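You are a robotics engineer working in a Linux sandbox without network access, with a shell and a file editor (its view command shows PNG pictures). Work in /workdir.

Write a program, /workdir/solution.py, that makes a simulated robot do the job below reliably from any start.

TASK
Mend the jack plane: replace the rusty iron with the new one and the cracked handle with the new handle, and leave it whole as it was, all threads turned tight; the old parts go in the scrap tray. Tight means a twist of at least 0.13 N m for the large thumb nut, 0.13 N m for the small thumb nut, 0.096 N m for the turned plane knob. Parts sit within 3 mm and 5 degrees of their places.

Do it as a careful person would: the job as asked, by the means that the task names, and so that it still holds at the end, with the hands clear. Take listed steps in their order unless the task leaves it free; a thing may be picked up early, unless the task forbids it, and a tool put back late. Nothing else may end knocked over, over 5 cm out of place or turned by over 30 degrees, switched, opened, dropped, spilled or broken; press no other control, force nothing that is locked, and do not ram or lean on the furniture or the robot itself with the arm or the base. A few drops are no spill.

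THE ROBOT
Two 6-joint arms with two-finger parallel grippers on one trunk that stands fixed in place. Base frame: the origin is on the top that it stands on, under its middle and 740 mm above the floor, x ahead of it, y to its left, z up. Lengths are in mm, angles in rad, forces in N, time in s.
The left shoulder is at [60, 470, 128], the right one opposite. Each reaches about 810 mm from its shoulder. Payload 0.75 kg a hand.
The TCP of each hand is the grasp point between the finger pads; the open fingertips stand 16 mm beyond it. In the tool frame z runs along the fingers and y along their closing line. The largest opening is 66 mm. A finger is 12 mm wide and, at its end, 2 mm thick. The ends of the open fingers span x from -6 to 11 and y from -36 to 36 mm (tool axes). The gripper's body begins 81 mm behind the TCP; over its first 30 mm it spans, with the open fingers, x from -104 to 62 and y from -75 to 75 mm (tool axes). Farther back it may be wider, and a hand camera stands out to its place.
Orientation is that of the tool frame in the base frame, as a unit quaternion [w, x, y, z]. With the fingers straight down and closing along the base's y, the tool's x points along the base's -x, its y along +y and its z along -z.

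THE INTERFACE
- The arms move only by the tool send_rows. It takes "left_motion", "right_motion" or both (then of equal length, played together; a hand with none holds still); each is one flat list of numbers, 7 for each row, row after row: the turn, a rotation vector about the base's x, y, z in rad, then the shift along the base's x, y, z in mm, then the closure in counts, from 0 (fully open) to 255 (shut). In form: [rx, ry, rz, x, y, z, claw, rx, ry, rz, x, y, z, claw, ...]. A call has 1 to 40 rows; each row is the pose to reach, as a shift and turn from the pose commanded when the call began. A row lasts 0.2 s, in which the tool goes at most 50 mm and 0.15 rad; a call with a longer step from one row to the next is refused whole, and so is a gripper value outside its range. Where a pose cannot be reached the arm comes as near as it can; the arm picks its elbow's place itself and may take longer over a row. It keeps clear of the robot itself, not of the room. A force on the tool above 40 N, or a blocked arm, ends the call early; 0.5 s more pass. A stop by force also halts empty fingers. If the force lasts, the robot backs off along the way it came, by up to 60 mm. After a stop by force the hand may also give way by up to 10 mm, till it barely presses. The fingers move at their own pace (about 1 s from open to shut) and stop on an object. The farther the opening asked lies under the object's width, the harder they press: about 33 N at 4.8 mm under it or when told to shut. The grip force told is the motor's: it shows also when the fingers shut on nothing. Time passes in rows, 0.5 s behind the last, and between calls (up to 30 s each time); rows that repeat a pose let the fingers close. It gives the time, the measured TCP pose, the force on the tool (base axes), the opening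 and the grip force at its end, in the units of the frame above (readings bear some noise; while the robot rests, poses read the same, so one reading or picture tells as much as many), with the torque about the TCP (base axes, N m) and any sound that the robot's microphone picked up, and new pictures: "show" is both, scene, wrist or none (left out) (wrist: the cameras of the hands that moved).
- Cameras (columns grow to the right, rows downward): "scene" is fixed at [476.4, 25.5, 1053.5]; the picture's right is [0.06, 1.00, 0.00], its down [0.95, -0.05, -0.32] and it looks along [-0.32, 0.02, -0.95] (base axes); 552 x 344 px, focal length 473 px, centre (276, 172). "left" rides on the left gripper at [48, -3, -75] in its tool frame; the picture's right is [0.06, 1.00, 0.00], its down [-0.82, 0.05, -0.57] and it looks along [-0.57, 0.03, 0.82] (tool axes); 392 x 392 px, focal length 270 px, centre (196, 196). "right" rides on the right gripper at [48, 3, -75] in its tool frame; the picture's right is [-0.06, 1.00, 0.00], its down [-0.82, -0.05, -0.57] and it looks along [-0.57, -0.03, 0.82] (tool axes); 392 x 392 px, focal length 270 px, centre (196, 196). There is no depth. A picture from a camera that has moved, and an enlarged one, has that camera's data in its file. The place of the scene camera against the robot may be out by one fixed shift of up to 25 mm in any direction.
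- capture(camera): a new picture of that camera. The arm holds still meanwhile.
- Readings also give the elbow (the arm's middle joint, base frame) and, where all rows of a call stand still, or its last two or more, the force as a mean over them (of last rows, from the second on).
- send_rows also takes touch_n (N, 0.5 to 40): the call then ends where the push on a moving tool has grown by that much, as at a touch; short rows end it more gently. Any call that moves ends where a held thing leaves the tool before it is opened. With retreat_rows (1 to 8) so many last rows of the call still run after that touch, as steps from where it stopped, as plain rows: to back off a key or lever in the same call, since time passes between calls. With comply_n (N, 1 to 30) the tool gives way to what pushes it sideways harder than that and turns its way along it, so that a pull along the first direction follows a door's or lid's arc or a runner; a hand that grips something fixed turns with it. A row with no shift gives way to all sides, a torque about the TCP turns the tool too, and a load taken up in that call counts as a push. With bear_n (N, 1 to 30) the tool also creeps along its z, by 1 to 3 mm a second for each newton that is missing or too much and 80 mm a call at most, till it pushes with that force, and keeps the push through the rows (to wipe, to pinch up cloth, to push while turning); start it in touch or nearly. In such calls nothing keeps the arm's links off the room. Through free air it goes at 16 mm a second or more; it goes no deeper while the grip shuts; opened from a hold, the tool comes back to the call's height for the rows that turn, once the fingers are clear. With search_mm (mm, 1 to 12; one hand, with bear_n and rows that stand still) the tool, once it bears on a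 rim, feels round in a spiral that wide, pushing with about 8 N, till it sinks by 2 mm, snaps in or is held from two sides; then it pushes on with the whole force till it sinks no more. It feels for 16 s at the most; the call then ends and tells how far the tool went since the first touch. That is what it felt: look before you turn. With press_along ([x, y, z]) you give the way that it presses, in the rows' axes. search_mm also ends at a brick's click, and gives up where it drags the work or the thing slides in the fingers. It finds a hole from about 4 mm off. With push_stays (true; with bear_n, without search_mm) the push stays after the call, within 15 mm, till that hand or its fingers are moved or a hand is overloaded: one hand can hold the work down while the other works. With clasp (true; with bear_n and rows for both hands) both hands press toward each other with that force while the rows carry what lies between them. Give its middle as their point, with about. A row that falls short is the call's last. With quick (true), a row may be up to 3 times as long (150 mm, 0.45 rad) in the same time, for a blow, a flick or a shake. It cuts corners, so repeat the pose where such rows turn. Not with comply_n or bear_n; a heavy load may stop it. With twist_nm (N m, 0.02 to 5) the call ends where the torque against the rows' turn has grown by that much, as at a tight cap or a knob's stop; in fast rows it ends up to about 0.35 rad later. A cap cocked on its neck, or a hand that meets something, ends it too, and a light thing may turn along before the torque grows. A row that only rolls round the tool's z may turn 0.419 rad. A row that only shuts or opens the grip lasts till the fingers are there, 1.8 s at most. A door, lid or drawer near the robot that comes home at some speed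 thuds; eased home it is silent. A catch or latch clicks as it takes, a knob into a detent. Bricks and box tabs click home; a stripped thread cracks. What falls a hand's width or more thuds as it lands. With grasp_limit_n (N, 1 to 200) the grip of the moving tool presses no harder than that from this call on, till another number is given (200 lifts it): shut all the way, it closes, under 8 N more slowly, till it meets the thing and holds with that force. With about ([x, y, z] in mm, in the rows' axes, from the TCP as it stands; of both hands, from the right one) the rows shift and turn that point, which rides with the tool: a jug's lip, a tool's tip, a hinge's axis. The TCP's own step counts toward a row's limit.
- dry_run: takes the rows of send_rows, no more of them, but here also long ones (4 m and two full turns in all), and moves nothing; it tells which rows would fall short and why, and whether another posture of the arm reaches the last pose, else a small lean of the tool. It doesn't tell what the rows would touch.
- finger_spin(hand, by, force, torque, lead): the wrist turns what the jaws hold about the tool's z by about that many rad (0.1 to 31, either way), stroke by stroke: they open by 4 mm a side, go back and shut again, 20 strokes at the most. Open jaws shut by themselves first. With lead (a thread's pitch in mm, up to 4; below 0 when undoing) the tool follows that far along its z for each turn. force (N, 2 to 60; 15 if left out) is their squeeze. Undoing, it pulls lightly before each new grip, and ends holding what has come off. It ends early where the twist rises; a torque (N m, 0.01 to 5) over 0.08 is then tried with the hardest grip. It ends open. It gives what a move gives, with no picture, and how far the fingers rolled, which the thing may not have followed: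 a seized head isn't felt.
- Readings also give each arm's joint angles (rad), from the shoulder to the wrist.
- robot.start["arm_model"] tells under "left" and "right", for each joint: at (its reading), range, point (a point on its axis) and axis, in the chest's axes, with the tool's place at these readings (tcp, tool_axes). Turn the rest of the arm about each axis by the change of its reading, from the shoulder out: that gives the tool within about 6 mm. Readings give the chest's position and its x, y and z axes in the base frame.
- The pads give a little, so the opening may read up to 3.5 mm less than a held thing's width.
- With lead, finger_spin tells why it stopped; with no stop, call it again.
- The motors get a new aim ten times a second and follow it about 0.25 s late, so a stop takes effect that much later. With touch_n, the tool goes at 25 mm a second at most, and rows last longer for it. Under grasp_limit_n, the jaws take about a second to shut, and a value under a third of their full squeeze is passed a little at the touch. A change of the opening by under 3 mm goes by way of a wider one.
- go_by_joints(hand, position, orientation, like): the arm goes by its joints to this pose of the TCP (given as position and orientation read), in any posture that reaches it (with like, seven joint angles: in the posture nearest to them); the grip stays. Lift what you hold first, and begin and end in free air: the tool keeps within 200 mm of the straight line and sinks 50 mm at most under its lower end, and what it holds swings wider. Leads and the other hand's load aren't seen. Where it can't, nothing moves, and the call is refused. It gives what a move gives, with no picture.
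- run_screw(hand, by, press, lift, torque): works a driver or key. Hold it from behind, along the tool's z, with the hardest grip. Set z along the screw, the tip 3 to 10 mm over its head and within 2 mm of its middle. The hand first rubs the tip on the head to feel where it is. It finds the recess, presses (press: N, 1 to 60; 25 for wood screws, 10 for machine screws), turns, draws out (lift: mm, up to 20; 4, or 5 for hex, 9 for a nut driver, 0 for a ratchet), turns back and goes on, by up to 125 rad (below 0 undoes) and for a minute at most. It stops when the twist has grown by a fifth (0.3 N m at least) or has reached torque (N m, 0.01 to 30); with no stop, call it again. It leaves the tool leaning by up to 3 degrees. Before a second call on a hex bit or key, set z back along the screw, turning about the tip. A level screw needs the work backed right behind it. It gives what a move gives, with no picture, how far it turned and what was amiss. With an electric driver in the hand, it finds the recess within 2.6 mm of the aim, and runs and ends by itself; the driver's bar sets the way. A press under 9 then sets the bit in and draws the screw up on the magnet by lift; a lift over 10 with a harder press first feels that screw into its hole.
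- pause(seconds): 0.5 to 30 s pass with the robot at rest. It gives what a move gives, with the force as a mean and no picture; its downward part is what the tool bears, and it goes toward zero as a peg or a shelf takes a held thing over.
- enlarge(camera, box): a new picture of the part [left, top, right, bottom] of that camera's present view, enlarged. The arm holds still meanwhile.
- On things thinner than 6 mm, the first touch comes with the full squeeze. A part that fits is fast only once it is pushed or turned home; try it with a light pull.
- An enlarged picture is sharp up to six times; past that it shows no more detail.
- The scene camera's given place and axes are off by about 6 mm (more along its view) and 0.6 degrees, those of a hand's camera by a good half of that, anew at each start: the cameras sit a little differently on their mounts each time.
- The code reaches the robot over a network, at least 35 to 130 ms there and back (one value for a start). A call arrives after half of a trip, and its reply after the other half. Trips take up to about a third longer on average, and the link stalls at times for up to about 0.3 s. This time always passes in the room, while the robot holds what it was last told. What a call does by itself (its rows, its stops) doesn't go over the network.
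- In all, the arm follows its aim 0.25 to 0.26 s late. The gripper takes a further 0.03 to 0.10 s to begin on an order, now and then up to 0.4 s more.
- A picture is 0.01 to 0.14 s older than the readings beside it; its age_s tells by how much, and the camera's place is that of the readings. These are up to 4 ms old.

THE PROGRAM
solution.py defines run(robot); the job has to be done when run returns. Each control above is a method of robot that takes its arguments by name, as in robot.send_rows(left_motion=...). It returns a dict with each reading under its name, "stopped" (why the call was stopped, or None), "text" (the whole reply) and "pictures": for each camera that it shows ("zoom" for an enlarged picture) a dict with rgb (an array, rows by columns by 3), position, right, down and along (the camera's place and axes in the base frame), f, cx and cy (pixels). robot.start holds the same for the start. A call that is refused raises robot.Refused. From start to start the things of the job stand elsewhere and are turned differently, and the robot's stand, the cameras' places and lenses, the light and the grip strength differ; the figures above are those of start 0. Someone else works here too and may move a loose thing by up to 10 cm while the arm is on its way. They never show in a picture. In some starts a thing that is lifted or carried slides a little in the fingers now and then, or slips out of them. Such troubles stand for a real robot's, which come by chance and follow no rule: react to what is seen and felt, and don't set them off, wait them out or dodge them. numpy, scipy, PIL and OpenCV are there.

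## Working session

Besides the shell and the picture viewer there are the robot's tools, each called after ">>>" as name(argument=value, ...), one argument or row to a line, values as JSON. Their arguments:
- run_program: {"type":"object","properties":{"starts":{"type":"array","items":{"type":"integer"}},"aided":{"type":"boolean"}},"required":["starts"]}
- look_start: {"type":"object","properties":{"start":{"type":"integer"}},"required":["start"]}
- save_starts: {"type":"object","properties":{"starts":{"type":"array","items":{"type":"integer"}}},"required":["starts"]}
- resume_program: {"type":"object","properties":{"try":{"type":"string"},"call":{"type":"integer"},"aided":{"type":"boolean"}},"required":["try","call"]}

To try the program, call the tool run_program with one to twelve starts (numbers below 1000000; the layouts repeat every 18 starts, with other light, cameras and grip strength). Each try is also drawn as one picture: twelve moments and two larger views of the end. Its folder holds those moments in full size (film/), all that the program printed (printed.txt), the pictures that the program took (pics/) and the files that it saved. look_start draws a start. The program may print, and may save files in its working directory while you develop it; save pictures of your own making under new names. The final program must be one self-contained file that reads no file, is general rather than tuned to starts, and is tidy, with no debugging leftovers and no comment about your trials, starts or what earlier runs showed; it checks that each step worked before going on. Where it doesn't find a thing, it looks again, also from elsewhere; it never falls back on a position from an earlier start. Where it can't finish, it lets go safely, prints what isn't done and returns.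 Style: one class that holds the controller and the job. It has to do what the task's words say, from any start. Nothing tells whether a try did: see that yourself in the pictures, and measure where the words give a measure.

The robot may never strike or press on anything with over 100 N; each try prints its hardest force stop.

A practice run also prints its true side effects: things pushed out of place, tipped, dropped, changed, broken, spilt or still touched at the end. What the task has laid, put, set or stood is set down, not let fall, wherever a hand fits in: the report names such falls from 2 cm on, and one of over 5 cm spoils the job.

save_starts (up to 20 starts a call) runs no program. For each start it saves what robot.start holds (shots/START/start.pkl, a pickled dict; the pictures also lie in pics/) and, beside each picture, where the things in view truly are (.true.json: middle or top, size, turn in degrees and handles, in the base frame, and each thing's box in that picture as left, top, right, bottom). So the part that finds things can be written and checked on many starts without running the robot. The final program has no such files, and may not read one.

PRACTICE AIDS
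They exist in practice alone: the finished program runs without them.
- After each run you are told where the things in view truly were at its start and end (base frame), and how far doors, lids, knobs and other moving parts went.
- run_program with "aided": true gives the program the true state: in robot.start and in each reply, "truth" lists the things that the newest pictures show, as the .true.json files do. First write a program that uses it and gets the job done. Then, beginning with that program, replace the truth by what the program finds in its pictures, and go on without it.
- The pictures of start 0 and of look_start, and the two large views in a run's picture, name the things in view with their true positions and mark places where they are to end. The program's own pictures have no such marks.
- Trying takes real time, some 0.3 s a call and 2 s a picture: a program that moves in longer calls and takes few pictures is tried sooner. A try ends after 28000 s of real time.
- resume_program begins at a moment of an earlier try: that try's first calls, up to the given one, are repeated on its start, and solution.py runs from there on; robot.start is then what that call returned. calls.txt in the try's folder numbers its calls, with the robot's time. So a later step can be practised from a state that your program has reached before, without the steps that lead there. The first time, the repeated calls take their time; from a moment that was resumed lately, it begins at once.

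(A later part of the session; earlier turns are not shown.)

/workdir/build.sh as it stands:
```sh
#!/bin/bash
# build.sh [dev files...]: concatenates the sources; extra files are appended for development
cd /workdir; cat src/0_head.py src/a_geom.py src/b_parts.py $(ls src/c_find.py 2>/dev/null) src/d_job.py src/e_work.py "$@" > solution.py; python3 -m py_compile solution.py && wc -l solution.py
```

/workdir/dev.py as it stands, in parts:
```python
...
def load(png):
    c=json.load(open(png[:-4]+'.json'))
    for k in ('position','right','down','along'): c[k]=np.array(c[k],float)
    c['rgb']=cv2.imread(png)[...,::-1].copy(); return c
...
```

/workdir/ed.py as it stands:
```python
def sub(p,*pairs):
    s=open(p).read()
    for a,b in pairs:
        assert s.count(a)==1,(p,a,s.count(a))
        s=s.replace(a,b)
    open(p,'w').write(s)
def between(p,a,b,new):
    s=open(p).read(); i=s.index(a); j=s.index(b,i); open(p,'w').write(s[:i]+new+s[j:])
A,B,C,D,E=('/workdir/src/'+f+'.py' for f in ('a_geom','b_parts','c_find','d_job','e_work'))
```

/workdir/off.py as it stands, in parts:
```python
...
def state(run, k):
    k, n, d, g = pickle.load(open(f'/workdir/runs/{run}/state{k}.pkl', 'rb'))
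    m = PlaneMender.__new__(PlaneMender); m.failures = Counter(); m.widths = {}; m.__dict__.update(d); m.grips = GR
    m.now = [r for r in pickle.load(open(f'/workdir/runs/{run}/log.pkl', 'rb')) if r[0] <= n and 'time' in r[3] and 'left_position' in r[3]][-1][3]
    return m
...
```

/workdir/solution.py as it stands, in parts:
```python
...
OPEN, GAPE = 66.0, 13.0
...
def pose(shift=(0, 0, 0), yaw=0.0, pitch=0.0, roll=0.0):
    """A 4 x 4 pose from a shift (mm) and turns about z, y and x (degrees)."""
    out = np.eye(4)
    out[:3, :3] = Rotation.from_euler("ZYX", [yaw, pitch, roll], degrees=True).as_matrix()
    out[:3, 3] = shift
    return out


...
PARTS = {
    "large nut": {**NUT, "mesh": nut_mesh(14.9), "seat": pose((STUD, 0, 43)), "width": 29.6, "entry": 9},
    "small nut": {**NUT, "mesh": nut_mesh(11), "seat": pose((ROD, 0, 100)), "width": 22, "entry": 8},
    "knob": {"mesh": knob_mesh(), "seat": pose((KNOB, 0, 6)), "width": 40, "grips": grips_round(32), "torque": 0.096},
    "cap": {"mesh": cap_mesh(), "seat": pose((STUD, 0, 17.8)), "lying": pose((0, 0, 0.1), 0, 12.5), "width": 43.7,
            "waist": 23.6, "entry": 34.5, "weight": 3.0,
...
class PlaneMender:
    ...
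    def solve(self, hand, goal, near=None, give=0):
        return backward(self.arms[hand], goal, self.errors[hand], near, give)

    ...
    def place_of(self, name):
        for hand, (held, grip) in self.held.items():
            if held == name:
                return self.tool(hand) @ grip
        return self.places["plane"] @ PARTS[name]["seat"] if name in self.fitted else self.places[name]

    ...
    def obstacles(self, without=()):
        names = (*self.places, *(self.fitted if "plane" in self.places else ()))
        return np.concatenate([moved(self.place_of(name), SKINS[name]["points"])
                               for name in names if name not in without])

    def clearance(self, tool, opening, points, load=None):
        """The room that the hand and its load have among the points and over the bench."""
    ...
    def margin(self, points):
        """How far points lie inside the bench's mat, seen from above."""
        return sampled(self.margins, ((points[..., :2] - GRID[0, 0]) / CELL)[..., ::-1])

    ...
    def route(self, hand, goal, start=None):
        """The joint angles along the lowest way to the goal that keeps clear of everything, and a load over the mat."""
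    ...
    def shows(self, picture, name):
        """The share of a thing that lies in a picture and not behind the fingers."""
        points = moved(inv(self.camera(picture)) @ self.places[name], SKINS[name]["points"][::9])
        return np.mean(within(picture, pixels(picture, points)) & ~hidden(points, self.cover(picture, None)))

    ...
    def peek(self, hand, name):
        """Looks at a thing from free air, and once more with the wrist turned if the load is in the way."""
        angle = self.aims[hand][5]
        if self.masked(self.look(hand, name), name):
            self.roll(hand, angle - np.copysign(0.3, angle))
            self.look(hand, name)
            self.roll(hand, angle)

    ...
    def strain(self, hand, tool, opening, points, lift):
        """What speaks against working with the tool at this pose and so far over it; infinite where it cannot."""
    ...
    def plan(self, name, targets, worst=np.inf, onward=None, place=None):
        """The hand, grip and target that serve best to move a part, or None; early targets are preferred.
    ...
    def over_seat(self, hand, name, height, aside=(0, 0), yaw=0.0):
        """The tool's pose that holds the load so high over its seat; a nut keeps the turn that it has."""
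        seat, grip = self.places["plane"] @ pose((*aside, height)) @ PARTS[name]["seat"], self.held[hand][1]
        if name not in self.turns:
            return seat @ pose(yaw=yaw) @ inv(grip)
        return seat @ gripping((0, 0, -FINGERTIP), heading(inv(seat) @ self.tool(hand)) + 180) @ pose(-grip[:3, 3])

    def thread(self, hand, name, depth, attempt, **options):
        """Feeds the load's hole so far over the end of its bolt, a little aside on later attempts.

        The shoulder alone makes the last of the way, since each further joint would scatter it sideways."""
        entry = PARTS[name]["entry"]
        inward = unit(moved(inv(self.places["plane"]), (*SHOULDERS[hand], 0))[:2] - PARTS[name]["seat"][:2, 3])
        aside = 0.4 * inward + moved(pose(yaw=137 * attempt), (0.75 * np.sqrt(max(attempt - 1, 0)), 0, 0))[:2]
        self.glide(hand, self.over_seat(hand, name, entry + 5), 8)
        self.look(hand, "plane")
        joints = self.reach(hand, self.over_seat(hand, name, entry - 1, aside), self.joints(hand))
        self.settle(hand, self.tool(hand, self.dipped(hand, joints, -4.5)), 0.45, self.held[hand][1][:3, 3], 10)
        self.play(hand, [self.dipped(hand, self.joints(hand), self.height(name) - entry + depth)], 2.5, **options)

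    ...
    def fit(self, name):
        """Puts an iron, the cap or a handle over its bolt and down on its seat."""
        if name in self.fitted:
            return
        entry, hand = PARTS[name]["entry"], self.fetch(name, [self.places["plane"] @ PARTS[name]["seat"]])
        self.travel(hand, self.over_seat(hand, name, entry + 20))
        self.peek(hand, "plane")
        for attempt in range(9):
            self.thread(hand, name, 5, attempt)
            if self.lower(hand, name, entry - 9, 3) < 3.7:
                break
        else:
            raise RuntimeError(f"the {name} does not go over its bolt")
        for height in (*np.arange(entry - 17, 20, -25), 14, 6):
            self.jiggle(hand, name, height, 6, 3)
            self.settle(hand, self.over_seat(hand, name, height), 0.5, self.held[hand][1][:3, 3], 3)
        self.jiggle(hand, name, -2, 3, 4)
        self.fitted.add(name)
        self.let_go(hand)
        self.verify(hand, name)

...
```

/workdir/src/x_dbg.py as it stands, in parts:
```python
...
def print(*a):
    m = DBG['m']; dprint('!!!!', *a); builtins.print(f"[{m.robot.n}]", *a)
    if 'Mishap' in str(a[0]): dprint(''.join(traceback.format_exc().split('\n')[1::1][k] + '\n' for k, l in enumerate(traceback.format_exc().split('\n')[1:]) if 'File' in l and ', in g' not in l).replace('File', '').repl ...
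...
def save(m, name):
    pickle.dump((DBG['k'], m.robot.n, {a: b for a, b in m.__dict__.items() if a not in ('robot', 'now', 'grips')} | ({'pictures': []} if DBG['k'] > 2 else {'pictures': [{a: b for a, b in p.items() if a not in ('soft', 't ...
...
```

View /workdir/m.png

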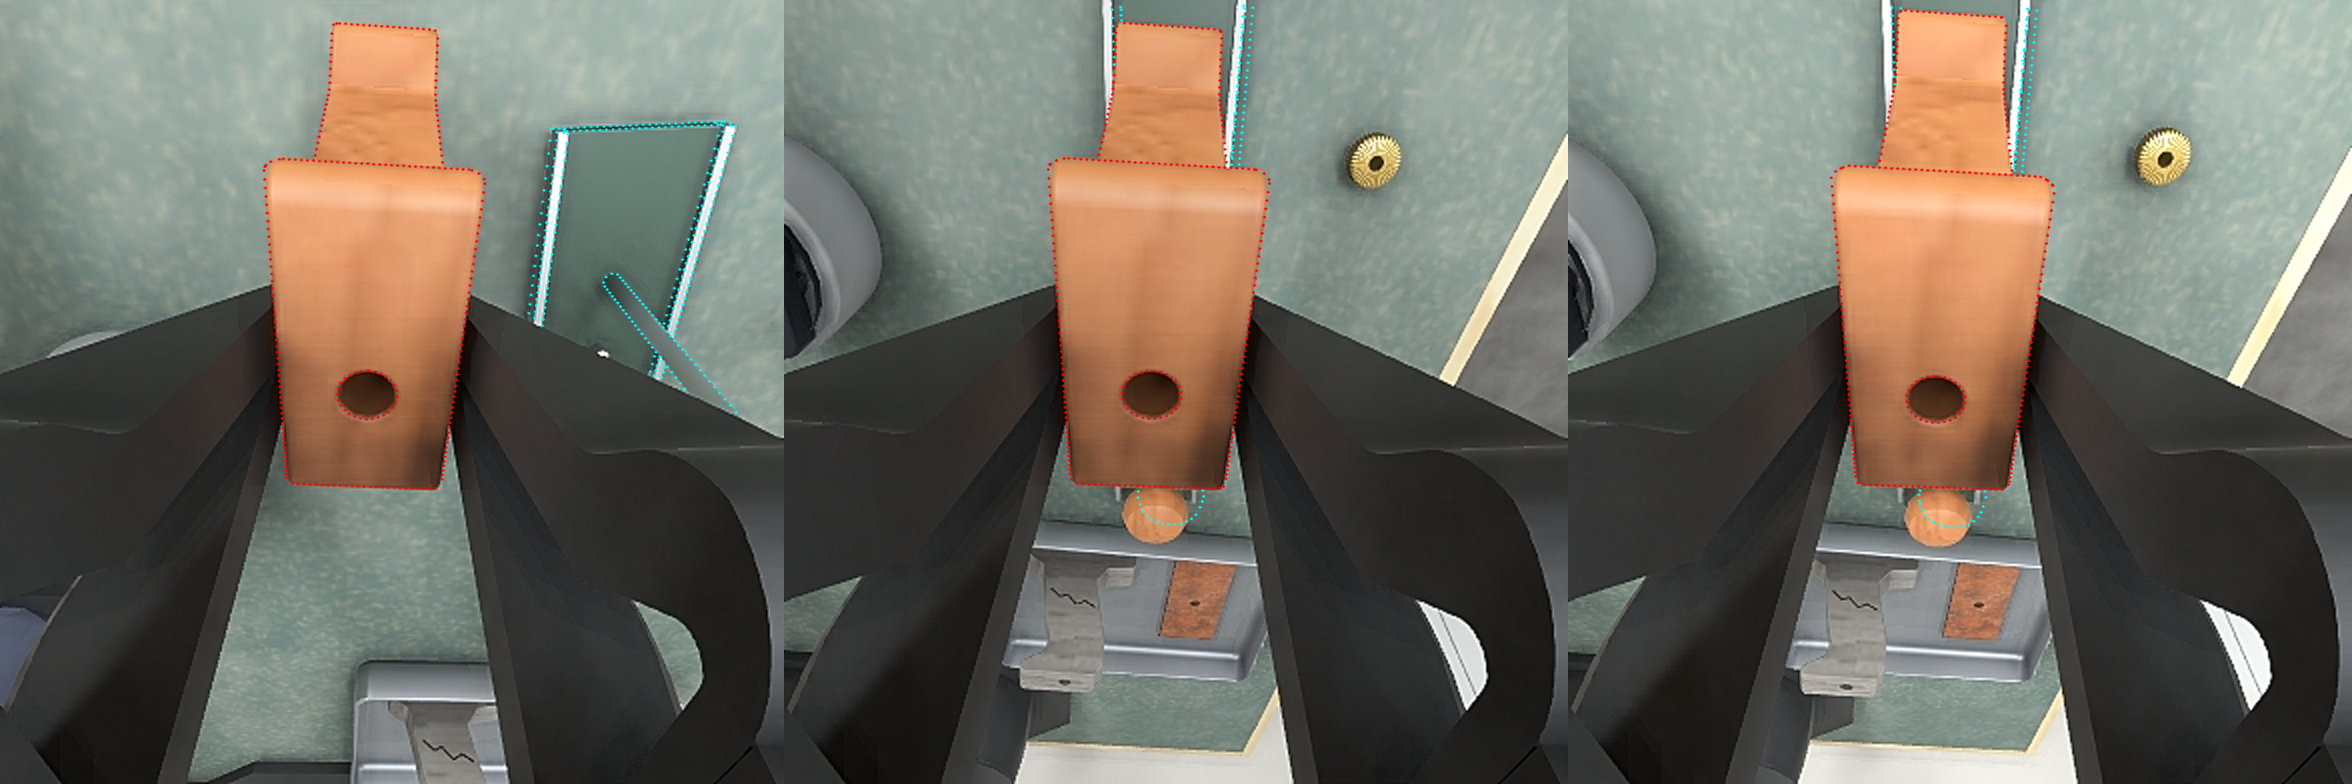

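```bash
cd /workdir && cat > e1.py <<'EOF'
from ed import *
sub(E, ('''    def thread(self, hand, name, depth, attempt, **options):
''', '''    def line_up(self, hand, name):
        """Brings the load over its bolt. A handle hides the plane there, so it stops beside the bolt for a look."""
        height, points = PARTS[name]["entry"] + 20, self.obstacles()
        sides = [self.over_seat(hand, name, height) @ pose((35, side, 0)) for side in (75, -75) if "handle" in name]
        for tool in sorted(sides, key=lambda tool: abs(tool[0, 3] - 150)):
            roomy = self.clearance(tool, OPEN, points, self.held[hand]) > 15
            if roomy and self.strain(hand, tool, OPEN, points, 0) < 3 and self.route(hand, tool):
                self.travel(hand, tool)
                self.look(hand, "plane")
                break
        self.travel(hand, self.over_seat(hand, name, height))
        self.peek(hand, "plane")

    def thread(self, hand, name, depth, attempt, **options):
'''), ('''        self.travel(hand, self.over_seat(hand, name, entry + 20))
        self.peek(hand, "plane")
''', '''        self.line_up(hand, name)
'''), ('key=lambda tool: abs(tool[0, 3] - 150)', 'key=lambda tool: -self.margin(tool[None, :3, 3])[0]'))
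EOF
python3 e1.py && rm e1.py; ./build.sh; awk 'length>120' solution.py; cat > t_v.py <<'EOF'
from off import *
for s in (278,280,282,284,286,289):
    m=state(f'056_start{s}',11); name='new handle'; seat=m.places['plane']@PARTS[name]['seat']
    c=m.plan(name,[(seat,137)],2)
    if c is None: print(s,'none'); continue
    h,g,_=c; J={h:m.solve(h,pose((0,0,40))@m.place_of(name)@g)}; m.joints=lambda hand:J[hand]; m.opening=lambda hand:23.4
    m.held[h]=name,inv(g); del m.places[name]; out=[]
    def travel(hand,goal): p=m.route(hand,goal); J[hand]=p[-1]; out.append((goal[:3,3].round(),len(p),round(max(m.tool(hand,j)[2,3] for j in p))))
    def look(hand,n):
        p=dict(rgb=np.zeros((392,392,3)),f=270,cx=196,cy=196,hand=hand,joints=J[hand],opening=23.4); out.append(round(float(m.shows(p,n)),2)); return p
    m.travel,m.look,m.roll=travel,look,lambda *a:0
    m.line_up(h,name); print(s,h,out)
EOF
timeout 40 python3 t_v.py
```

```text
2164 solution.py
278 right [(array([125., 114., 208.]), 68, 208), 0.47]
280 left [(array([101., 218., 210.]), 10, 210), 0.36, (array([174., 179., 210.]), 4, 211), 0.15]
282 left [(array([ 61., 116., 210.]), 26, 210), 0.3, (array([130.,  70., 210.]), 4, 211), 0.19]
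284 left [(array([ 12., 147., 210.]), 14, 234), 0.39, (array([ 91., 123., 210.]), 4, 210), 0.11]
286 left [(array([112., 118., 210.]), 26, 210), 0.39, (array([190.,  90., 210.]), 4, 211), 0.12]
289 left [(array([166., 202., 210.]), 28, 210), 0.35, (array([ 93., 163., 210.]), 4, 210), 0.12]
```

```bash
cd /workdir; ls; python -c "import ast;ast.parse(open('solution.py').read())"; wc solution.py
```

```text
__pycache__
build.sh
chk047.py
crop.py
dev.py
ed.py
fing.pkl
hv.pkl
hv2.pkl
kin.py
lib.py
log.txt
m.jpg
m.png
mc.py
mkresume.py
mont.py
mount.pkl
off.py
pics
pl.sh
plot.py
runs
sf.pkl
shapes.py
shots
sim.py
solution.py
src
src_v1
src_v2
src_v3
src_v4
src_v5
src_v6
src_v7
start0
studies.py
t_a.py
t_b.py
t_d.py
t_dr.py
t_f.py
t_i.py
t_j.py
t_k.py
t_l.py
t_m.py
t_n.py
t_nf.py
t_nf2.py
t_nh.py
t_o.py
t_p.py
t_q.py
t_r.py
t_s.py
t_s2.py
t_s3.py
t_s4.py
t_syn.py
t_t.py
t_tw.py
t_u.py
t_v.py
t_w.py
t_y.py
th.py
tr.py
views0.pkl
  2164  14246 118344 solution.py
```

>>> run_program(
  starts=[275,276,288,290,291,292,302,304,313,297],
)

```text
start 275: the program ran to its end; ended at 1589 s after 748 calls; force stops 0; side effects: none; picture: runs/058_start275/film.png
truly, at the start (base frame, mm): jack plane middle [136.0, 35.0, 54.0], turned 94.0 degrees; new iron middle [227.0, 298.0, 14.0], turned 101.0 degrees; lever cap middle [137.0, 12.0, 26.0], turned 94.0 degrees; new handle middle [39.0, 89.0, 47.0], turned 176.0 degrees; turned plane knob middle [143.0, -85.0, 32.0], turned 94.0 degrees; large thumb nut middle [137.0, 19.0, 50.0], turned 94.0 degrees; small thumb nut middle [130.0, 132.0, 107.0], turned 94.0 degrees; rusty iron middle [137.0, 18.0, 16.0], turned 94.0 degrees; cracked handle middle [130.0, 132.0, 53.0], turned 94.0 degrees;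 scrap top [160.0, -230.0, 4.0], turned 90.0 degrees; iron rest middle [197.0, 293.0, 6.0], turned 101.0 degrees; scrap tray middle [160.0, -230.0, 14.0], turned 90.0 degrees
truly, at the end (base frame, mm): jack plane middle [135.0, 41.0, 54.0], turned 92.0 degrees; new iron middle [136.0, 23.0, 15.0], turned 92.0 degrees; lever cap middle [135.0, 18.0, 26.0], turned 92.0 degrees; new handle middle [131.0, 138.0, 53.0], turned 92.0 degrees; turned plane knob middle [139.0, -79.0, 32.0], turned 92.0 degrees; large thumb nut middle [135.0, 25.0, 50.0], turned -174.0 degrees; small thumb nut middle [131.0, 139.0, 107.0], turned -149.0 degrees; rusty iron middle [206.0, -228.0, 6.0], turned 90.0 degrees; cracked handle middle [118.0, -189.0, 51.0], turned 0.0 degrees; scrap top [159.0, -230.0, 4.0], turned 90.0 degrees; iron rest middle [197.0, 293.0, 6.0], turned 101.0 degrees; scrap tray middle [159.0, -230.0, 14.0], turned 90.0 degrees
The plane is mended.

start 276: the program ran to its end; ended at 1686 s after 835 calls; force stops 0; side effects: none; picture: runs/058_start276/film.png
truly, at the start (base frame, mm): jack plane middle [133.0, 35.0, 54.0], turned 104.0 degrees; new iron middle [266.0, 297.0, 14.0], turned 75.0 degrees; lever cap middle [138.0, 13.0, 26.0], turned 104.0 degrees; new handle middle [269.0, 170.0, 47.0], turned -165.0 degrees; turned plane knob middle [161.0, -82.0, 32.0], turned 104.0 degrees; large thumb nut middle [137.0, 19.0, 50.0], turned 104.0 degrees; small thumb nut middle [110.0, 130.0, 107.0], turned 104.0 degrees; rusty iron middle [137.0, 18.0, 16.0], turned 104.0 degrees; cracked handle middle [110.0, 130.0, 53.0], turned 104.0 degrees; scrap top [160.0, -230.0, 4.0], turned 90.0 degrees; iron rest middle [237.0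, 305.0, 6.0], turned 75.0 degrees; scrap tray middle [160.0, -230.0, 14.0], turned 90.0 degrees
truly, at the end (base frame, mm): jack plane middle [130.0, 50.0, 54.0], turned 102.0 degrees; new iron middle [134.0, 32.0, 15.0], turned 102.0 degrees; lever cap middle [135.0, 27.0, 26.0], turned 102.0 degrees; new handle middle [110.0, 146.0, 53.0], turned 101.0 degrees; turned plane knob middle [155.0, -68.0, 32.0], turned 102.0 degrees; large thumb nut middle [133.0, 34.0, 50.0], turned 135.0 degrees; small thumb nut middle [109.0, 145.0, 107.0], turned 144.0 degrees; rusty iron middle [222.0, -232.0, 6.0], turned 90.0 degrees; cracked handle middle [160.0, -243.0, 51.0], turned -90.0 degrees; scrap top [160.0, -230.0, 4.0], turned 90.0 degrees; iron rest middle [237.0, 305.0, 6.0], turned 75.0 degrees; scrap tray middle [160.0, -230.0, 14.0], turned 90.0 degrees
The plane is mended.

start 288: the program ran to its end; ended at 1611 s after 784 calls; force stops 0; side effects: none; picture: runs/058_start288/film.png
truly, at the start (base frame, mm): jack plane middle [164.0, -20.0, 54.0], turned 113.0 degrees; new iron middle [243.0, 322.0, 14.0], turned 75.0 degrees; lever cap middle [173.0, -41.0, 26.0], turned 113.0 degrees; new handle middle [52.0, 199.0, 47.0], turned -3.0 degrees; turned plane knob middle [212.0, -130.0, 32.0], turned 113.0 degrees; large thumb nut middle [171.0, -35.0, 50.0], turned 113.0 degrees; small thumb nut middle [126.0, 70.0, 107.0], turned 113.0 degrees; rusty iron middle [171.0, -35.0, 16.0], turned 113.0 degrees; cracked handle middle [126.0, 70.0, 53.0], turned 113.0 degrees; scrap top [210.0, -280.0, 4.0], turned 90.0 degrees; scrap tray middle [210.0, -280.0, 14.0], turned 90.0 degrees; iron rest middle [214.0, 330.0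, 6.0], turned 75.0 degrees
truly, at the end (base frame, mm): jack plane middle [163.0, -18.0, 54.0], turned 109.0 degrees; new iron middle [169.0, -33.0, 16.0], turned 109.0 degrees; lever cap middle [171.0, -39.0, 26.0], turned 109.0 degrees; new handle middle [132.0, 75.0, 53.0], turned 108.0 degrees; turned plane knob middle [201.0, -131.0, 32.0], turned 109.0 degrees; large thumb nut middle [168.0, -33.0, 50.0], turned 72.0 degrees; small thumb nut middle [132.0, 75.0, 107.0], turned -127.0 degrees; rusty iron middle [257.0, -278.0, 6.0], turned -90.0 degrees; cracked handle middle [165.0, -296.0, 51.0], turned -90.0 degrees; scrap top [210.0, -280.0, 4.0], turned 90.0 degrees; iron rest middle [214.0, 330.0, 6.0], turned 75.0 degrees; scrap tray middle [210.0, -280.0, 14.0], turned 90.0 degrees
Mishap: the right arm stopped in row 7 (right hand): the held thing left the tool; the commanded pose is now the measured one.
The plane is mended.

start 290: the program ran to its end; ended at 1623 s after 783 calls; force stops 0; side effects: none; picture: runs/058_start290/film.png
truly, at the start (base frame, mm): jack plane middle [161.0, 28.0, 54.0], turned 111.0 degrees; new iron middle [262.0, 318.0, 14.0], turned 107.0 degrees; lever cap middle [170.0, 7.0, 26.0], turned 111.0 degrees; new handle middle [33.0, 146.0, 47.0], turned -96.0 degrees; turned plane knob middle [205.0, -83.0, 32.0], turned 111.0 degrees; large thumb nut middle [167.0, 13.0, 50.0], turned 111.0 degrees; small thumb nut middle [125.0, 119.0, 107.0], turned 111.0 degrees; rusty iron middle [167.0, 13.0, 16.0], turned 111.0 degrees; cracked handle middle [125.0, 119.0, 53.0], turned 111.0 degrees; scrap top [160.0, -230.0, 4.0], turned 90.0 degrees; scrap tray middle [160.0, -230.0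, 14.0], turned 90.0 degrees; iron rest middle [233.0, 309.0, 6.0], turned 107.0 degrees
truly, at the end (base frame, mm): jack plane middle [157.0, 39.0, 54.0], turned 110.0 degrees; new iron middle [162.0, 22.0, 16.0], turned 110.0 degrees; lever cap middle [165.0, 16.0, 26.0], turned 110.0 degrees; new handle middle [123.0, 131.0, 53.0], turned 110.0 degrees; turned plane knob middle [197.0, -74.0, 32.0], turned 110.0 degrees; large thumb nut middle [162.0, 23.0, 50.0], turned 123.0 degrees; small thumb nut middle [124.0, 131.0, 107.0], turned 79.0 degrees; rusty iron middle [204.0, -227.0, 6.0], turned -90.0 degrees; cracked handle middle [114.0, -244.0, 51.0], turned 180.0 degrees; scrap top [160.0, -230.0, 4.0], turned 90.0 degrees; iron rest middle [233.0, 309.0, 6.0], turned 107.0 degrees; scrap tray middle [160.0, -230.0, 14.0], turned 90.0 degrees
Mishap: the left arm fell short of its way.
The plane is mended.

start 291: the program ran to its end; ended at 1606 s after 784 calls; force stops 0; side effects: none; picture: runs/058_start291/film.png
truly, at the start (base frame, mm): jack plane middle [145.0, 60.0, 54.0], turned 100.0 degrees; new iron middle [214.0, 352.0, 14.0], turned 101.0 degrees; lever cap middle [149.0, 38.0, 26.0], turned 100.0 degrees; new handle middle [274.0, 29.0, 47.0], turned 114.0 degrees; turned plane knob middle [166.0, -58.0, 32.0], turned 100.0 degrees; large thumb nut middle [147.0, 44.0, 50.0], turned 100.0 degrees; small thumb nut middle [127.0, 156.0, 107.0], turned 100.0 degrees; rusty iron middle [148.0, 43.0, 16.0], turned 100.0 degrees; cracked handle middle [127.0, 156.0, 53.0], turned 100.0 degrees; scrap top [160.0, -230.0, 4.0], turned 90.0 degrees; iron rest middle [184.0, 346.0, 6.0], turned 101.0 degrees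; scrap tray middle [160.0, -230.0, 14.0], turned 90.0 degrees
truly, at the end (base frame, mm): jack plane middle [143.0, 70.0, 54.0], turned 98.0 degrees; new iron middle [145.0, 52.0, 16.0], turned 98.0 degrees; lever cap middle [147.0, 47.0, 26.0], turned 98.0 degrees; new handle middle [130.0, 166.0, 53.0], turned 98.0 degrees; turned plane knob middle [159.0, -49.0, 32.0], turned 98.0 degrees; large thumb nut middle [145.0, 54.0, 50.0], turned -103.0 degrees; small thumb nut middle [130.0, 167.0, 107.0], turned -153.0 degrees; rusty iron middle [220.0, -230.0, 6.0], turned 90.0 degrees; cracked handle middle [161.0, -244.0, 51.0], turned -90.0 degrees; scrap top [160.0, -230.0, 4.0], turned 90.0 degrees; iron rest middle [184.0, 345.0, 6.0], turned 101.0 degrees; scrap tray middle [160.0, -230.0, 14.0], turned 90.0 degrees
Mishap: the large nut is not where it was.
The plane is mended.

start 292: the program ran to its end; ended at 1615 s after 751 calls; force stops 0; side effects: none; picture: runs/058_start292/film.png
truly, at the start (base frame, mm): jack plane middle [154.0, 81.0, 54.0], turned 73.0 degrees; new iron middle [241.0, 388.0, 14.0], turned 96.0 degrees; lever cap middle [148.0, 59.0, 26.0], turned 73.0 degrees; new handle middle [-23.0, 178.0, 47.0], turned 81.0 degrees; turned plane knob middle [120.0, -34.0, 32.0], turned 73.0 degrees; large thumb nut middle [149.0, 65.0, 50.0], turned 73.0 degrees; small thumb nut middle [182.0, 174.0, 107.0], turned 73.0 degrees; rusty iron middle [149.0, 65.0, 16.0], turned 73.0 degrees; cracked handle middle [182.0, 174.0, 53.0], turned 73.0 degrees; scrap top [160.0, -230.0, 4.0], turned 90.0 degrees; iron rest middle [211.0, 385.0, 6.0], turned 96.0 degrees; scrap tray middle [160.0, -230.0, 14.0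], turned 90.0 degrees
truly, at the end (base frame, mm): jack plane middle [153.0, 77.0, 54.0], turned 72.0 degrees; new iron middle [149.0, 60.0, 16.0], turned 72.0 degrees; lever cap middle [146.0, 54.0, 26.0], turned 72.0 degrees; new handle middle [183.0, 169.0, 53.0], turned 72.0 degrees; turned plane knob middle [117.0, -38.0, 32.0], turned 72.0 degrees; large thumb nut middle [149.0, 61.0, 50.0], turned -5.0 degrees; small thumb nut middle [183.0, 170.0, 107.0], turned 51.0 degrees; rusty iron middle [223.0, -228.0, 6.0], turned -90.0 degrees; cracked handle middle [161.0, -246.0, 51.0], turned -90.0 degrees; scrap top [160.0, -230.0, 4.0], turned 90.0 degrees; iron rest middle [211.0, 385.0, 6.0], turned 96.0 degrees; scrap tray middle [160.0, -230.0, 14.0], turned 90.0 degrees
Mishap: the large nut is not where it was.
The plane is mended.

start 302: the program ran to its end; ended at 1672 s after 817 calls; force stops 0; side effects: none; picture: runs/058_start302/film.png
truly, at the start (base frame, mm): jack plane middle [109.0, 36.0, 54.0], turned 99.0 degrees; new iron middle [103.0, 286.0, 14.0], turned 112.0 degrees; lever cap middle [113.0, 14.0, 26.0], turned 99.0 degrees; new handle middle [240.0, 95.0, 47.0], turned 114.0 degrees; turned plane knob middle [128.0, -82.0, 32.0], turned 99.0 degrees; large thumb nut middle [112.0, 20.0, 50.0], turned 99.0 degrees; small thumb nut middle [94.0, 133.0, 107.0], turned 99.0 degrees; rusty iron middle [112.0, 20.0, 16.0], turned 99.0 degrees; cracked handle middle [94.0, 133.0, 53.0], turned 99.0 degrees; scrap top [160.0, -230.0, 4.0], turned 90.0 degrees; scrap tray middle [160.0, -230.0, 14.0], turned 90.0 degrees; iron rest middle [76.0, 274.0, 6.0], turned 112.0 degrees
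truly, at the end (base frame, mm): jack plane middle [105.0, 45.0, 54.0], turned 99.0 degrees; new iron middle [108.0, 28.0, 16.0], turned 99.0 degrees; lever cap middle [108.0, 21.0, 26.0], turned 99.0 degrees; new handle middle [89.0, 141.0, 53.0], turned 99.0 degrees; turned plane knob middle [124.0, -74.0, 32.0], turned 99.0 degrees; large thumb nut middle [108.0, 29.0, 50.0], turned -10.0 degrees; small thumb nut middle [89.0, 141.0, 107.0], turned 79.0 degrees; rusty iron middle [223.0, -230.0, 6.0], turned 90.0 degrees; cracked handle middle [161.0, -244.0, 51.0], turned -90.0 degrees; scrap top [159.0, -230.0, 4.0], turned 90.0 degrees; scrap tray middle [159.0, -230.0, 14.0], turned 90.0 degrees; iron rest middle [76.0, 274.0, 6.0], turned 113.0 degrees
The plane is mended.

start 304: the program ran to its end; ended at 1634 s after 831 calls; force stops 0; side effects: none; picture: runs/058_start304/film.png
truly, at the start (base frame, mm): jack plane middle [198.0, -7.0, 54.0], turned 97.0 degrees; new iron middle [209.0, 346.0, 14.0], turned 106.0 degrees; lever cap middle [201.0, -29.0, 26.0], turned 97.0 degrees; new handle middle [58.0, 128.0, 47.0], turned -160.0 degrees; turned plane knob middle [214.0, -126.0, 32.0], turned 97.0 degrees; large thumb nut middle [200.0, -23.0, 50.0], turned 97.0 degrees; small thumb nut middle [185.0, 90.0, 107.0], turned 97.0 degrees; rusty iron middle [200.0, -23.0, 16.0], turned 97.0 degrees; cracked handle middle [185.0, 90.0, 53.0], turned 97.0 degrees; scrap top [210.0, -280.0, 4.0], turned 90.0 degrees; scrap tray middle [210.0, -280.0, 14.0], turned 90.0 degrees; iron rest middle [180.0, 337.0, 6.0], turned 106.0 degrees
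truly, at the end (base frame, mm): jack plane middle [196.0, -9.0, 54.0], turned 94.0 degrees; new iron middle [197.0, -26.0, 16.0], turned 94.0 degrees; lever cap middle [198.0, -32.0, 26.0], turned 94.0 degrees; new handle middle [190.0, 89.0, 53.0], turned 94.0 degrees; turned plane knob middle [204.0, -128.0, 32.0], turned 94.0 degrees; large thumb nut middle [197.0, -25.0, 50.0], turned 139.0 degrees; small thumb nut middle [189.0, 89.0, 107.0], turned -155.0 degrees; rusty iron middle [275.0, -279.0, 6.0], turned -90.0 degrees; cracked handle middle [166.0, -295.0, 51.0], turned 180.0 degrees; scrap top [210.0, -280.0, 4.0], turned 90.0 degrees; iron rest middle [180.0, 337.0, 6.0], turned 106.0 degrees; scrap tray middle [210.0, -280.0, 14.0], turned 90.0 degrees
The plane is mended.

start 313: the program ran to its end; ended at 1543 s after 752 calls; force stops 0; side effects: none; picture: runs/058_start313/film.png
truly, at the start (base frame, mm): jack plane middle [111.0, -23.0, 54.0], turned -94.0 degrees; new iron middle [36.0, -264.0, 14.0], turned -114.0 degrees; lever cap middle [113.0, -1.0, 26.0], turned -94.0 degrees; new handle middle [208.0, -319.0, 47.0], turned 31.0 degrees; turned plane knob middle [120.0, 96.0, 32.0], turned -94.0 degrees; large thumb nut middle [113.0, -7.0, 50.0], turned -94.0 degrees; small thumb nut middle [104.0, -121.0, 107.0], turned -94.0 degrees; rusty iron middle [113.0, -7.0, 16.0], turned -94.0 degrees; cracked handle middle [104.0, -121.0, 53.0], turned -94.0 degrees; plane leaflet middle [333.0, 23.0, 133.0], turned -90.0 degrees; iron rest middle [63.0, -277.0, 6.0], turned -114.0 degrees; scrap tray middle [40.0, 230.0, 14.0], turned -90.0 degrees
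truly, at the end (base frame, mm): jack plane middle [112.0, -31.0, 54.0], turned -94.0 degrees; new iron middle [113.0, -13.0, 15.0], turned -94.0 degrees; lever cap middle [113.0, -7.0, 26.0], turned -95.0 degrees; new handle middle [105.0, -128.0, 53.0], turned -94.0 degrees; turned plane knob middle [120.0, 89.0, 32.0], turned -94.0 degrees; large thumb nut middle [113.0, -15.0, 50.0], turned 59.0 degrees; small thumb nut middle [104.0, -128.0, 107.0], turned -101.0 degrees; rusty iron middle [-19.0, 232.0, 6.0], turned -90.0 degrees; iron rest middle [63.0, -277.0, 6.0], turned -114.0 degrees
The plane is mended.

start 297: the program ran to its end; ended at 1568 s after 761 calls; force stops 0; side effects: none; picture: runs/058_start297/film.png
truly, at the start (base frame, mm): jack plane middle [161.0, 48.0, 54.0], turned 75.0 degrees; new iron middle [186.0, 310.0, 14.0], turned 72.0 degrees; lever cap middle [155.0, 26.0, 26.0], turned 75.0 degrees; new handle middle [3.0, 132.0, 47.0], turned -26.0 degrees; turned plane knob middle [130.0, -68.0, 32.0], turned 75.0 degrees; large thumb nut middle [157.0, 33.0, 50.0], turned 75.0 degrees; small thumb nut middle [187.0, 143.0, 107.0], turned 75.0 degrees; rusty iron middle [157.0, 32.0, 16.0], turned 75.0 degrees; cracked handle middle [187.0, 143.0, 53.0], turned 75.0 degrees; scrap top [160.0, -230.0, 4.0], turned 90.0 degrees; scrap tray middle [160.0, -230.0, 14.0], turned 90.0 degrees; iron rest middle [158.0, 319.0, 6.0], turned 72.0 degrees
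truly, at the end (base frame, mm): jack plane middle [160.0, 59.0, 54.0], turned 74.0 degrees; new iron middle [155.0, 42.0, 15.0], turned 74.0 degrees; lever cap middle [153.0, 37.0, 26.0], turned 74.0 degrees; new handle middle [187.0, 153.0, 53.0], turned 74.0 degrees; turned plane knob middle [127.0, -57.0, 32.0], turned 74.0 degrees; large thumb nut middle [155.0, 43.0, 50.0], turned 133.0 degrees; small thumb nut middle [187.0, 153.0, 107.0], turned 77.0 degrees; rusty iron middle [101.0, -230.0, 6.0], turned 90.0 degrees; cracked handle middle [205.0, -187.0, 51.0], turned 2.0 degrees; scrap top [160.0, -230.0, 4.0], turned 90.0 degrees; iron rest middle [158.0, 319.0, 6.0], turned 72.0 degrees; scrap tray middle [160.0, -230.0, 14.0], turned 90.0 degrees
The plane is mended.
```

View /workdir/runs/058_start313/film.png

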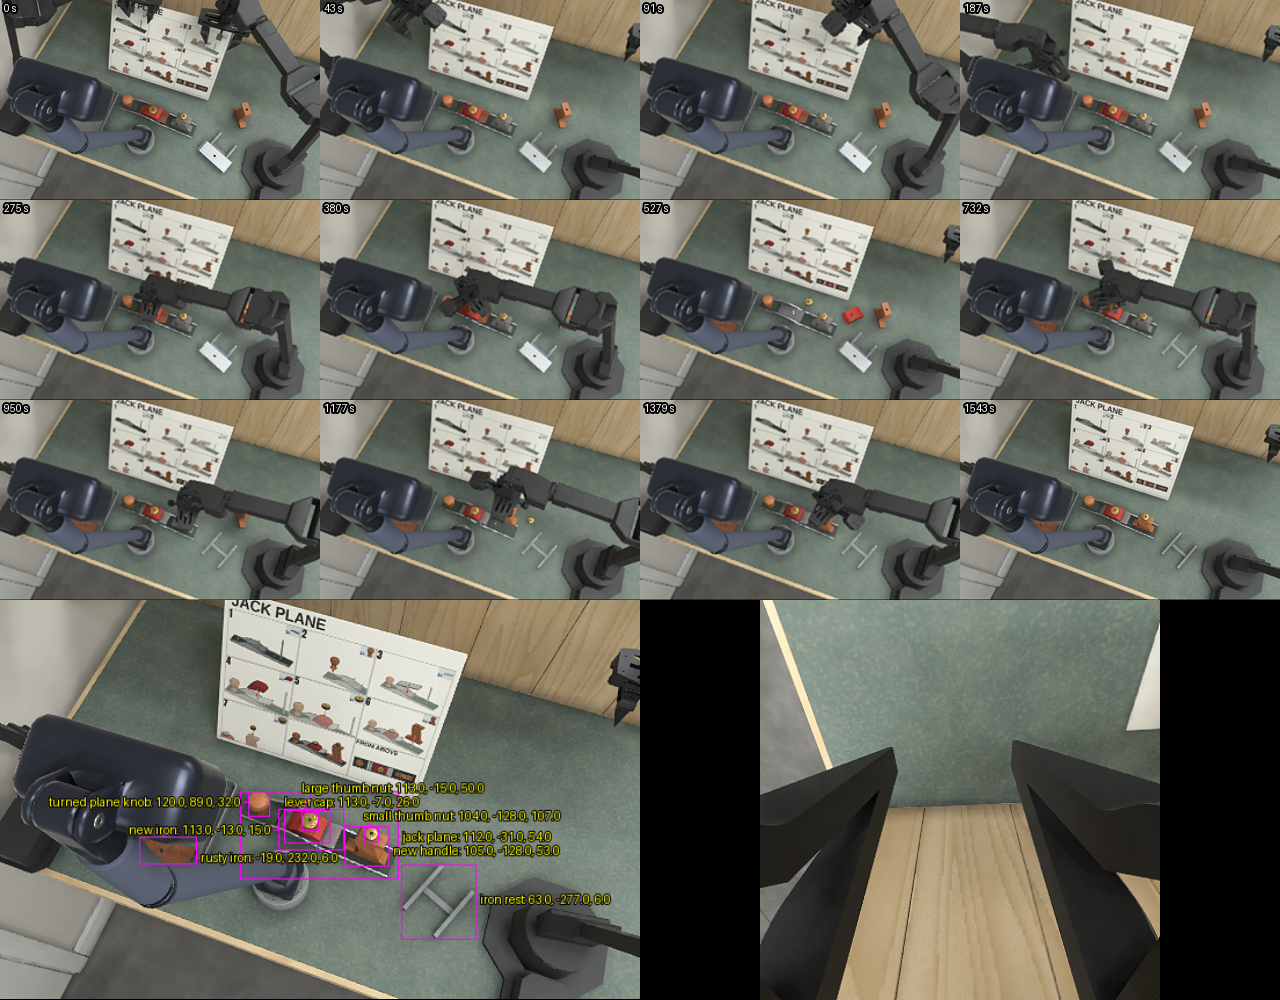

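View /workdir/runs/058_start288/film.png

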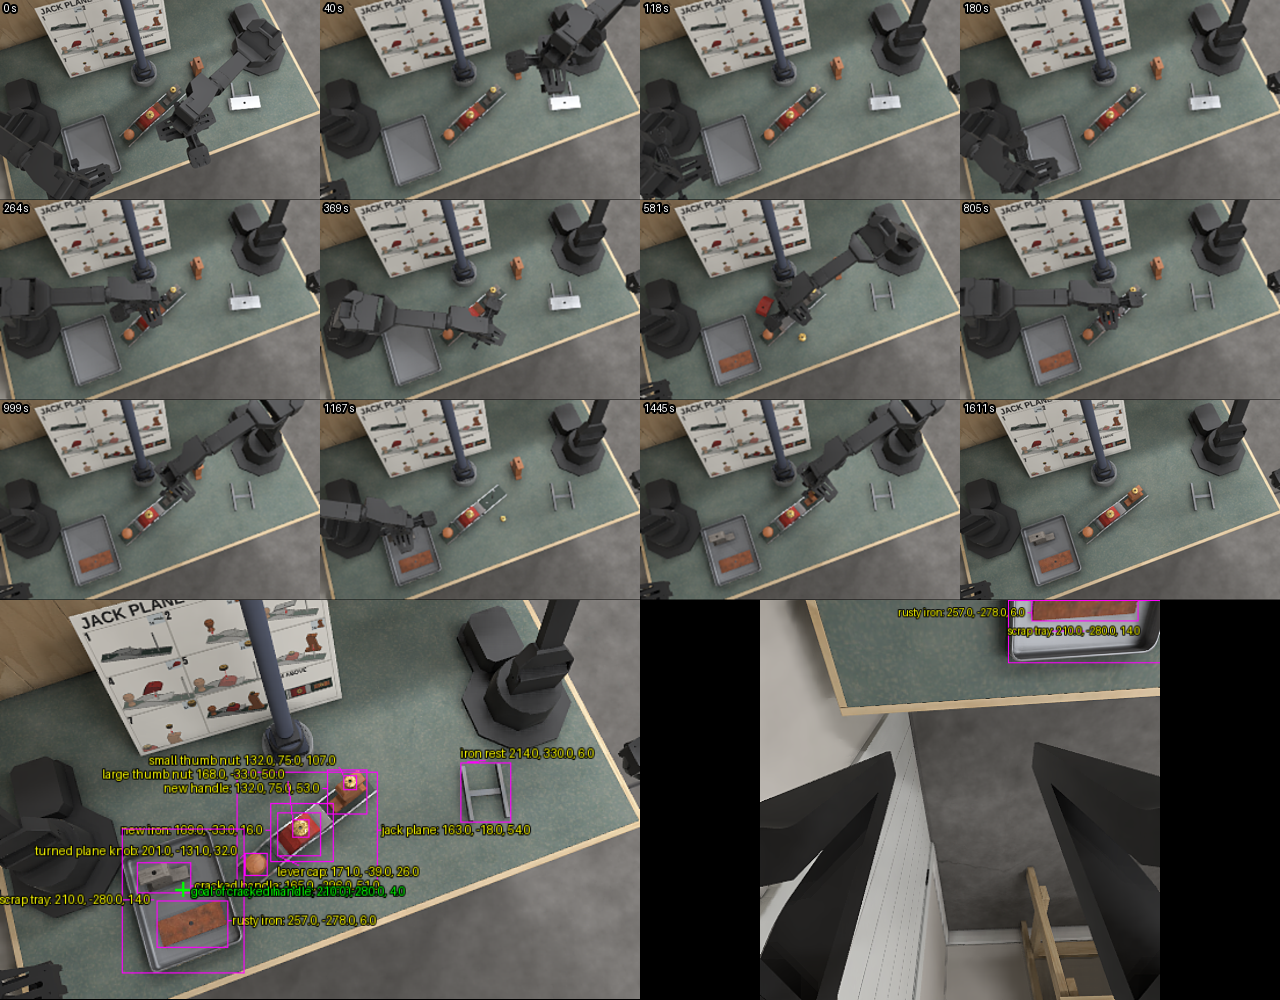

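```bash
cd /workdir; ls runs/058_start313 runs/058_start313/film; ls runs/058_start313/pics | tail -12; grep -n -i "left the tool" runs/058_start288/calls.txt | cut -c1-300; cat runs/058_start288/printed.txt; grep -nE "open\(|pickle|imwrite|\.save\(|truth|^import|^from|^class|^def run|print\(" solution.py; grep -niE "#.*(start [0-9]|trial|run [0-9])" solution.py
```

```text
runs/058_start313:
calls.txt
film
film.png
pics
printed.txt
solution.py

runs/058_start313/film:
00_0s.png
01_43s.png
02_91s.png
03_187s.png
04_275s.png
05_380s.png
06_527s.png
07_732s.png
08_950s.png
09_1177s.png
10_1379s.png
11_1543s.png
773_right.json
773_right.png
788_right.json
788_right.png
792_left.json
792_left.png
794_left.json
794_left.png
796_left.json
796_left.png
800_left.json
800_left.png
Mishap: the right arm stopped in row 7 (right hand): the held thing left the tool; the commanded pose is now the measured one.
The plane is mended.
2:from collections import Counter
3:from functools import partial
4:from itertools import accumulate, product
6:import cv2
7:import numpy as np
8:from numpy.linalg import inv, norm
9:from scipy.spatial import Delaunay, cKDTree
10:from scipy.spatial.transform import Rotation
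805:class PlaneMender:
2127:                print(f"Mishap: {mishap}.")
2160:        print(f"Not done: {undone}." if undone else "The plane is mended.")
2163:def run(robot):
```

```bash
cd /workdir; cat > /tmp/c.py <<'E'
import json,glob,numpy as np
from PIL import Image, ImageDraw
fs=sorted(glob.glob('runs/058_start313/pics/*.json'))
out=[]
for f in fs:
    d=json.load(open(f))
    if f==fs[0]: print(d)
    n=int(f.split('/')[-1][:3])
    if n<500: continue
    try:
        p=np.array([40,230,30.])-np.array(d['position'])
        z=p@d['along']; u=p@d['right']/z; v=p@d['down']/z
    except Exception as e:
        continue
    if z>0 and abs(u)<.75 and abs(v)<.75: out.append(f)
print(out)
out=out[-12:]
M=Image.new('RGB',(4*392,3*392))
for i,f in enumerate(out):
    im=Image.open(f[:-4]+'png').convert('RGB').resize((392,392)); ImageDraw.Draw(im).text((4,4),f.split('/')[-1],fill='yellow'); M.paste(im,(i%4*392,i//4*392))
M.save('/tmp/m313.png')
E
timeout 20 python /tmp/c.py; head -3 runs/058_start288/calls.txt | cut -c1-200; grep -n -i -E "stop|held|thud" runs/058_start288/calls.txt | cut -c1-200 | head -20; cmp solution.py runs/058_start288/solution.py && echo same
```

```text
{'position': [287.7, 114.2, 332.8], 'right': [-0.0575, 0.9982, 0.0132], 'down': [0.8204, 0.0397, 0.5704], 'along': [0.5689, 0.0436, -0.8213], 'f': 270.1, 'cx': 196.0, 'cy': 196.0, 'age_s': 0.122}
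['runs/058_start313/pics/566_left.json', 'runs/058_start313/pics/577_left.json', 'runs/058_start313/pics/597_right.json', 'runs/058_start313/pics/599_right.json', 'runs/058_start313/pics/601_right.json', 'runs/058_start313/pics/606_right.json', 'runs/058_start313/pics/608_right.json', 'runs/058_start313/pics/613_right.json', 'runs/058_start313/pics/618_right.json', 'runs/058_start313/pics/621_right.json', 'runs/058_start313/pics/623_right.json', 'runs/058_start313/pics/628_right.json', 'runs/058_start313/pics/631_right.json', 'runs/058_start313/pics/658_right.json', 'runs/058_start313/pics/726_right.json', 'runs/058_start313/pics/739_right.json', 'runs/058_start313/pics/742_right.json', 'runs/058_start313/pics/744_right.json', 'runs/058_start313/pics/747_right.json', 'runs/058_start313/pics/792_left.json', 'runs/058_start313/pics/794_left.json', 'runs/058_start313/pics/796_left.json']
1 4.8 s send_rows
2 5.6 s go_by_joints
3 6.9 s send_rows
same
```

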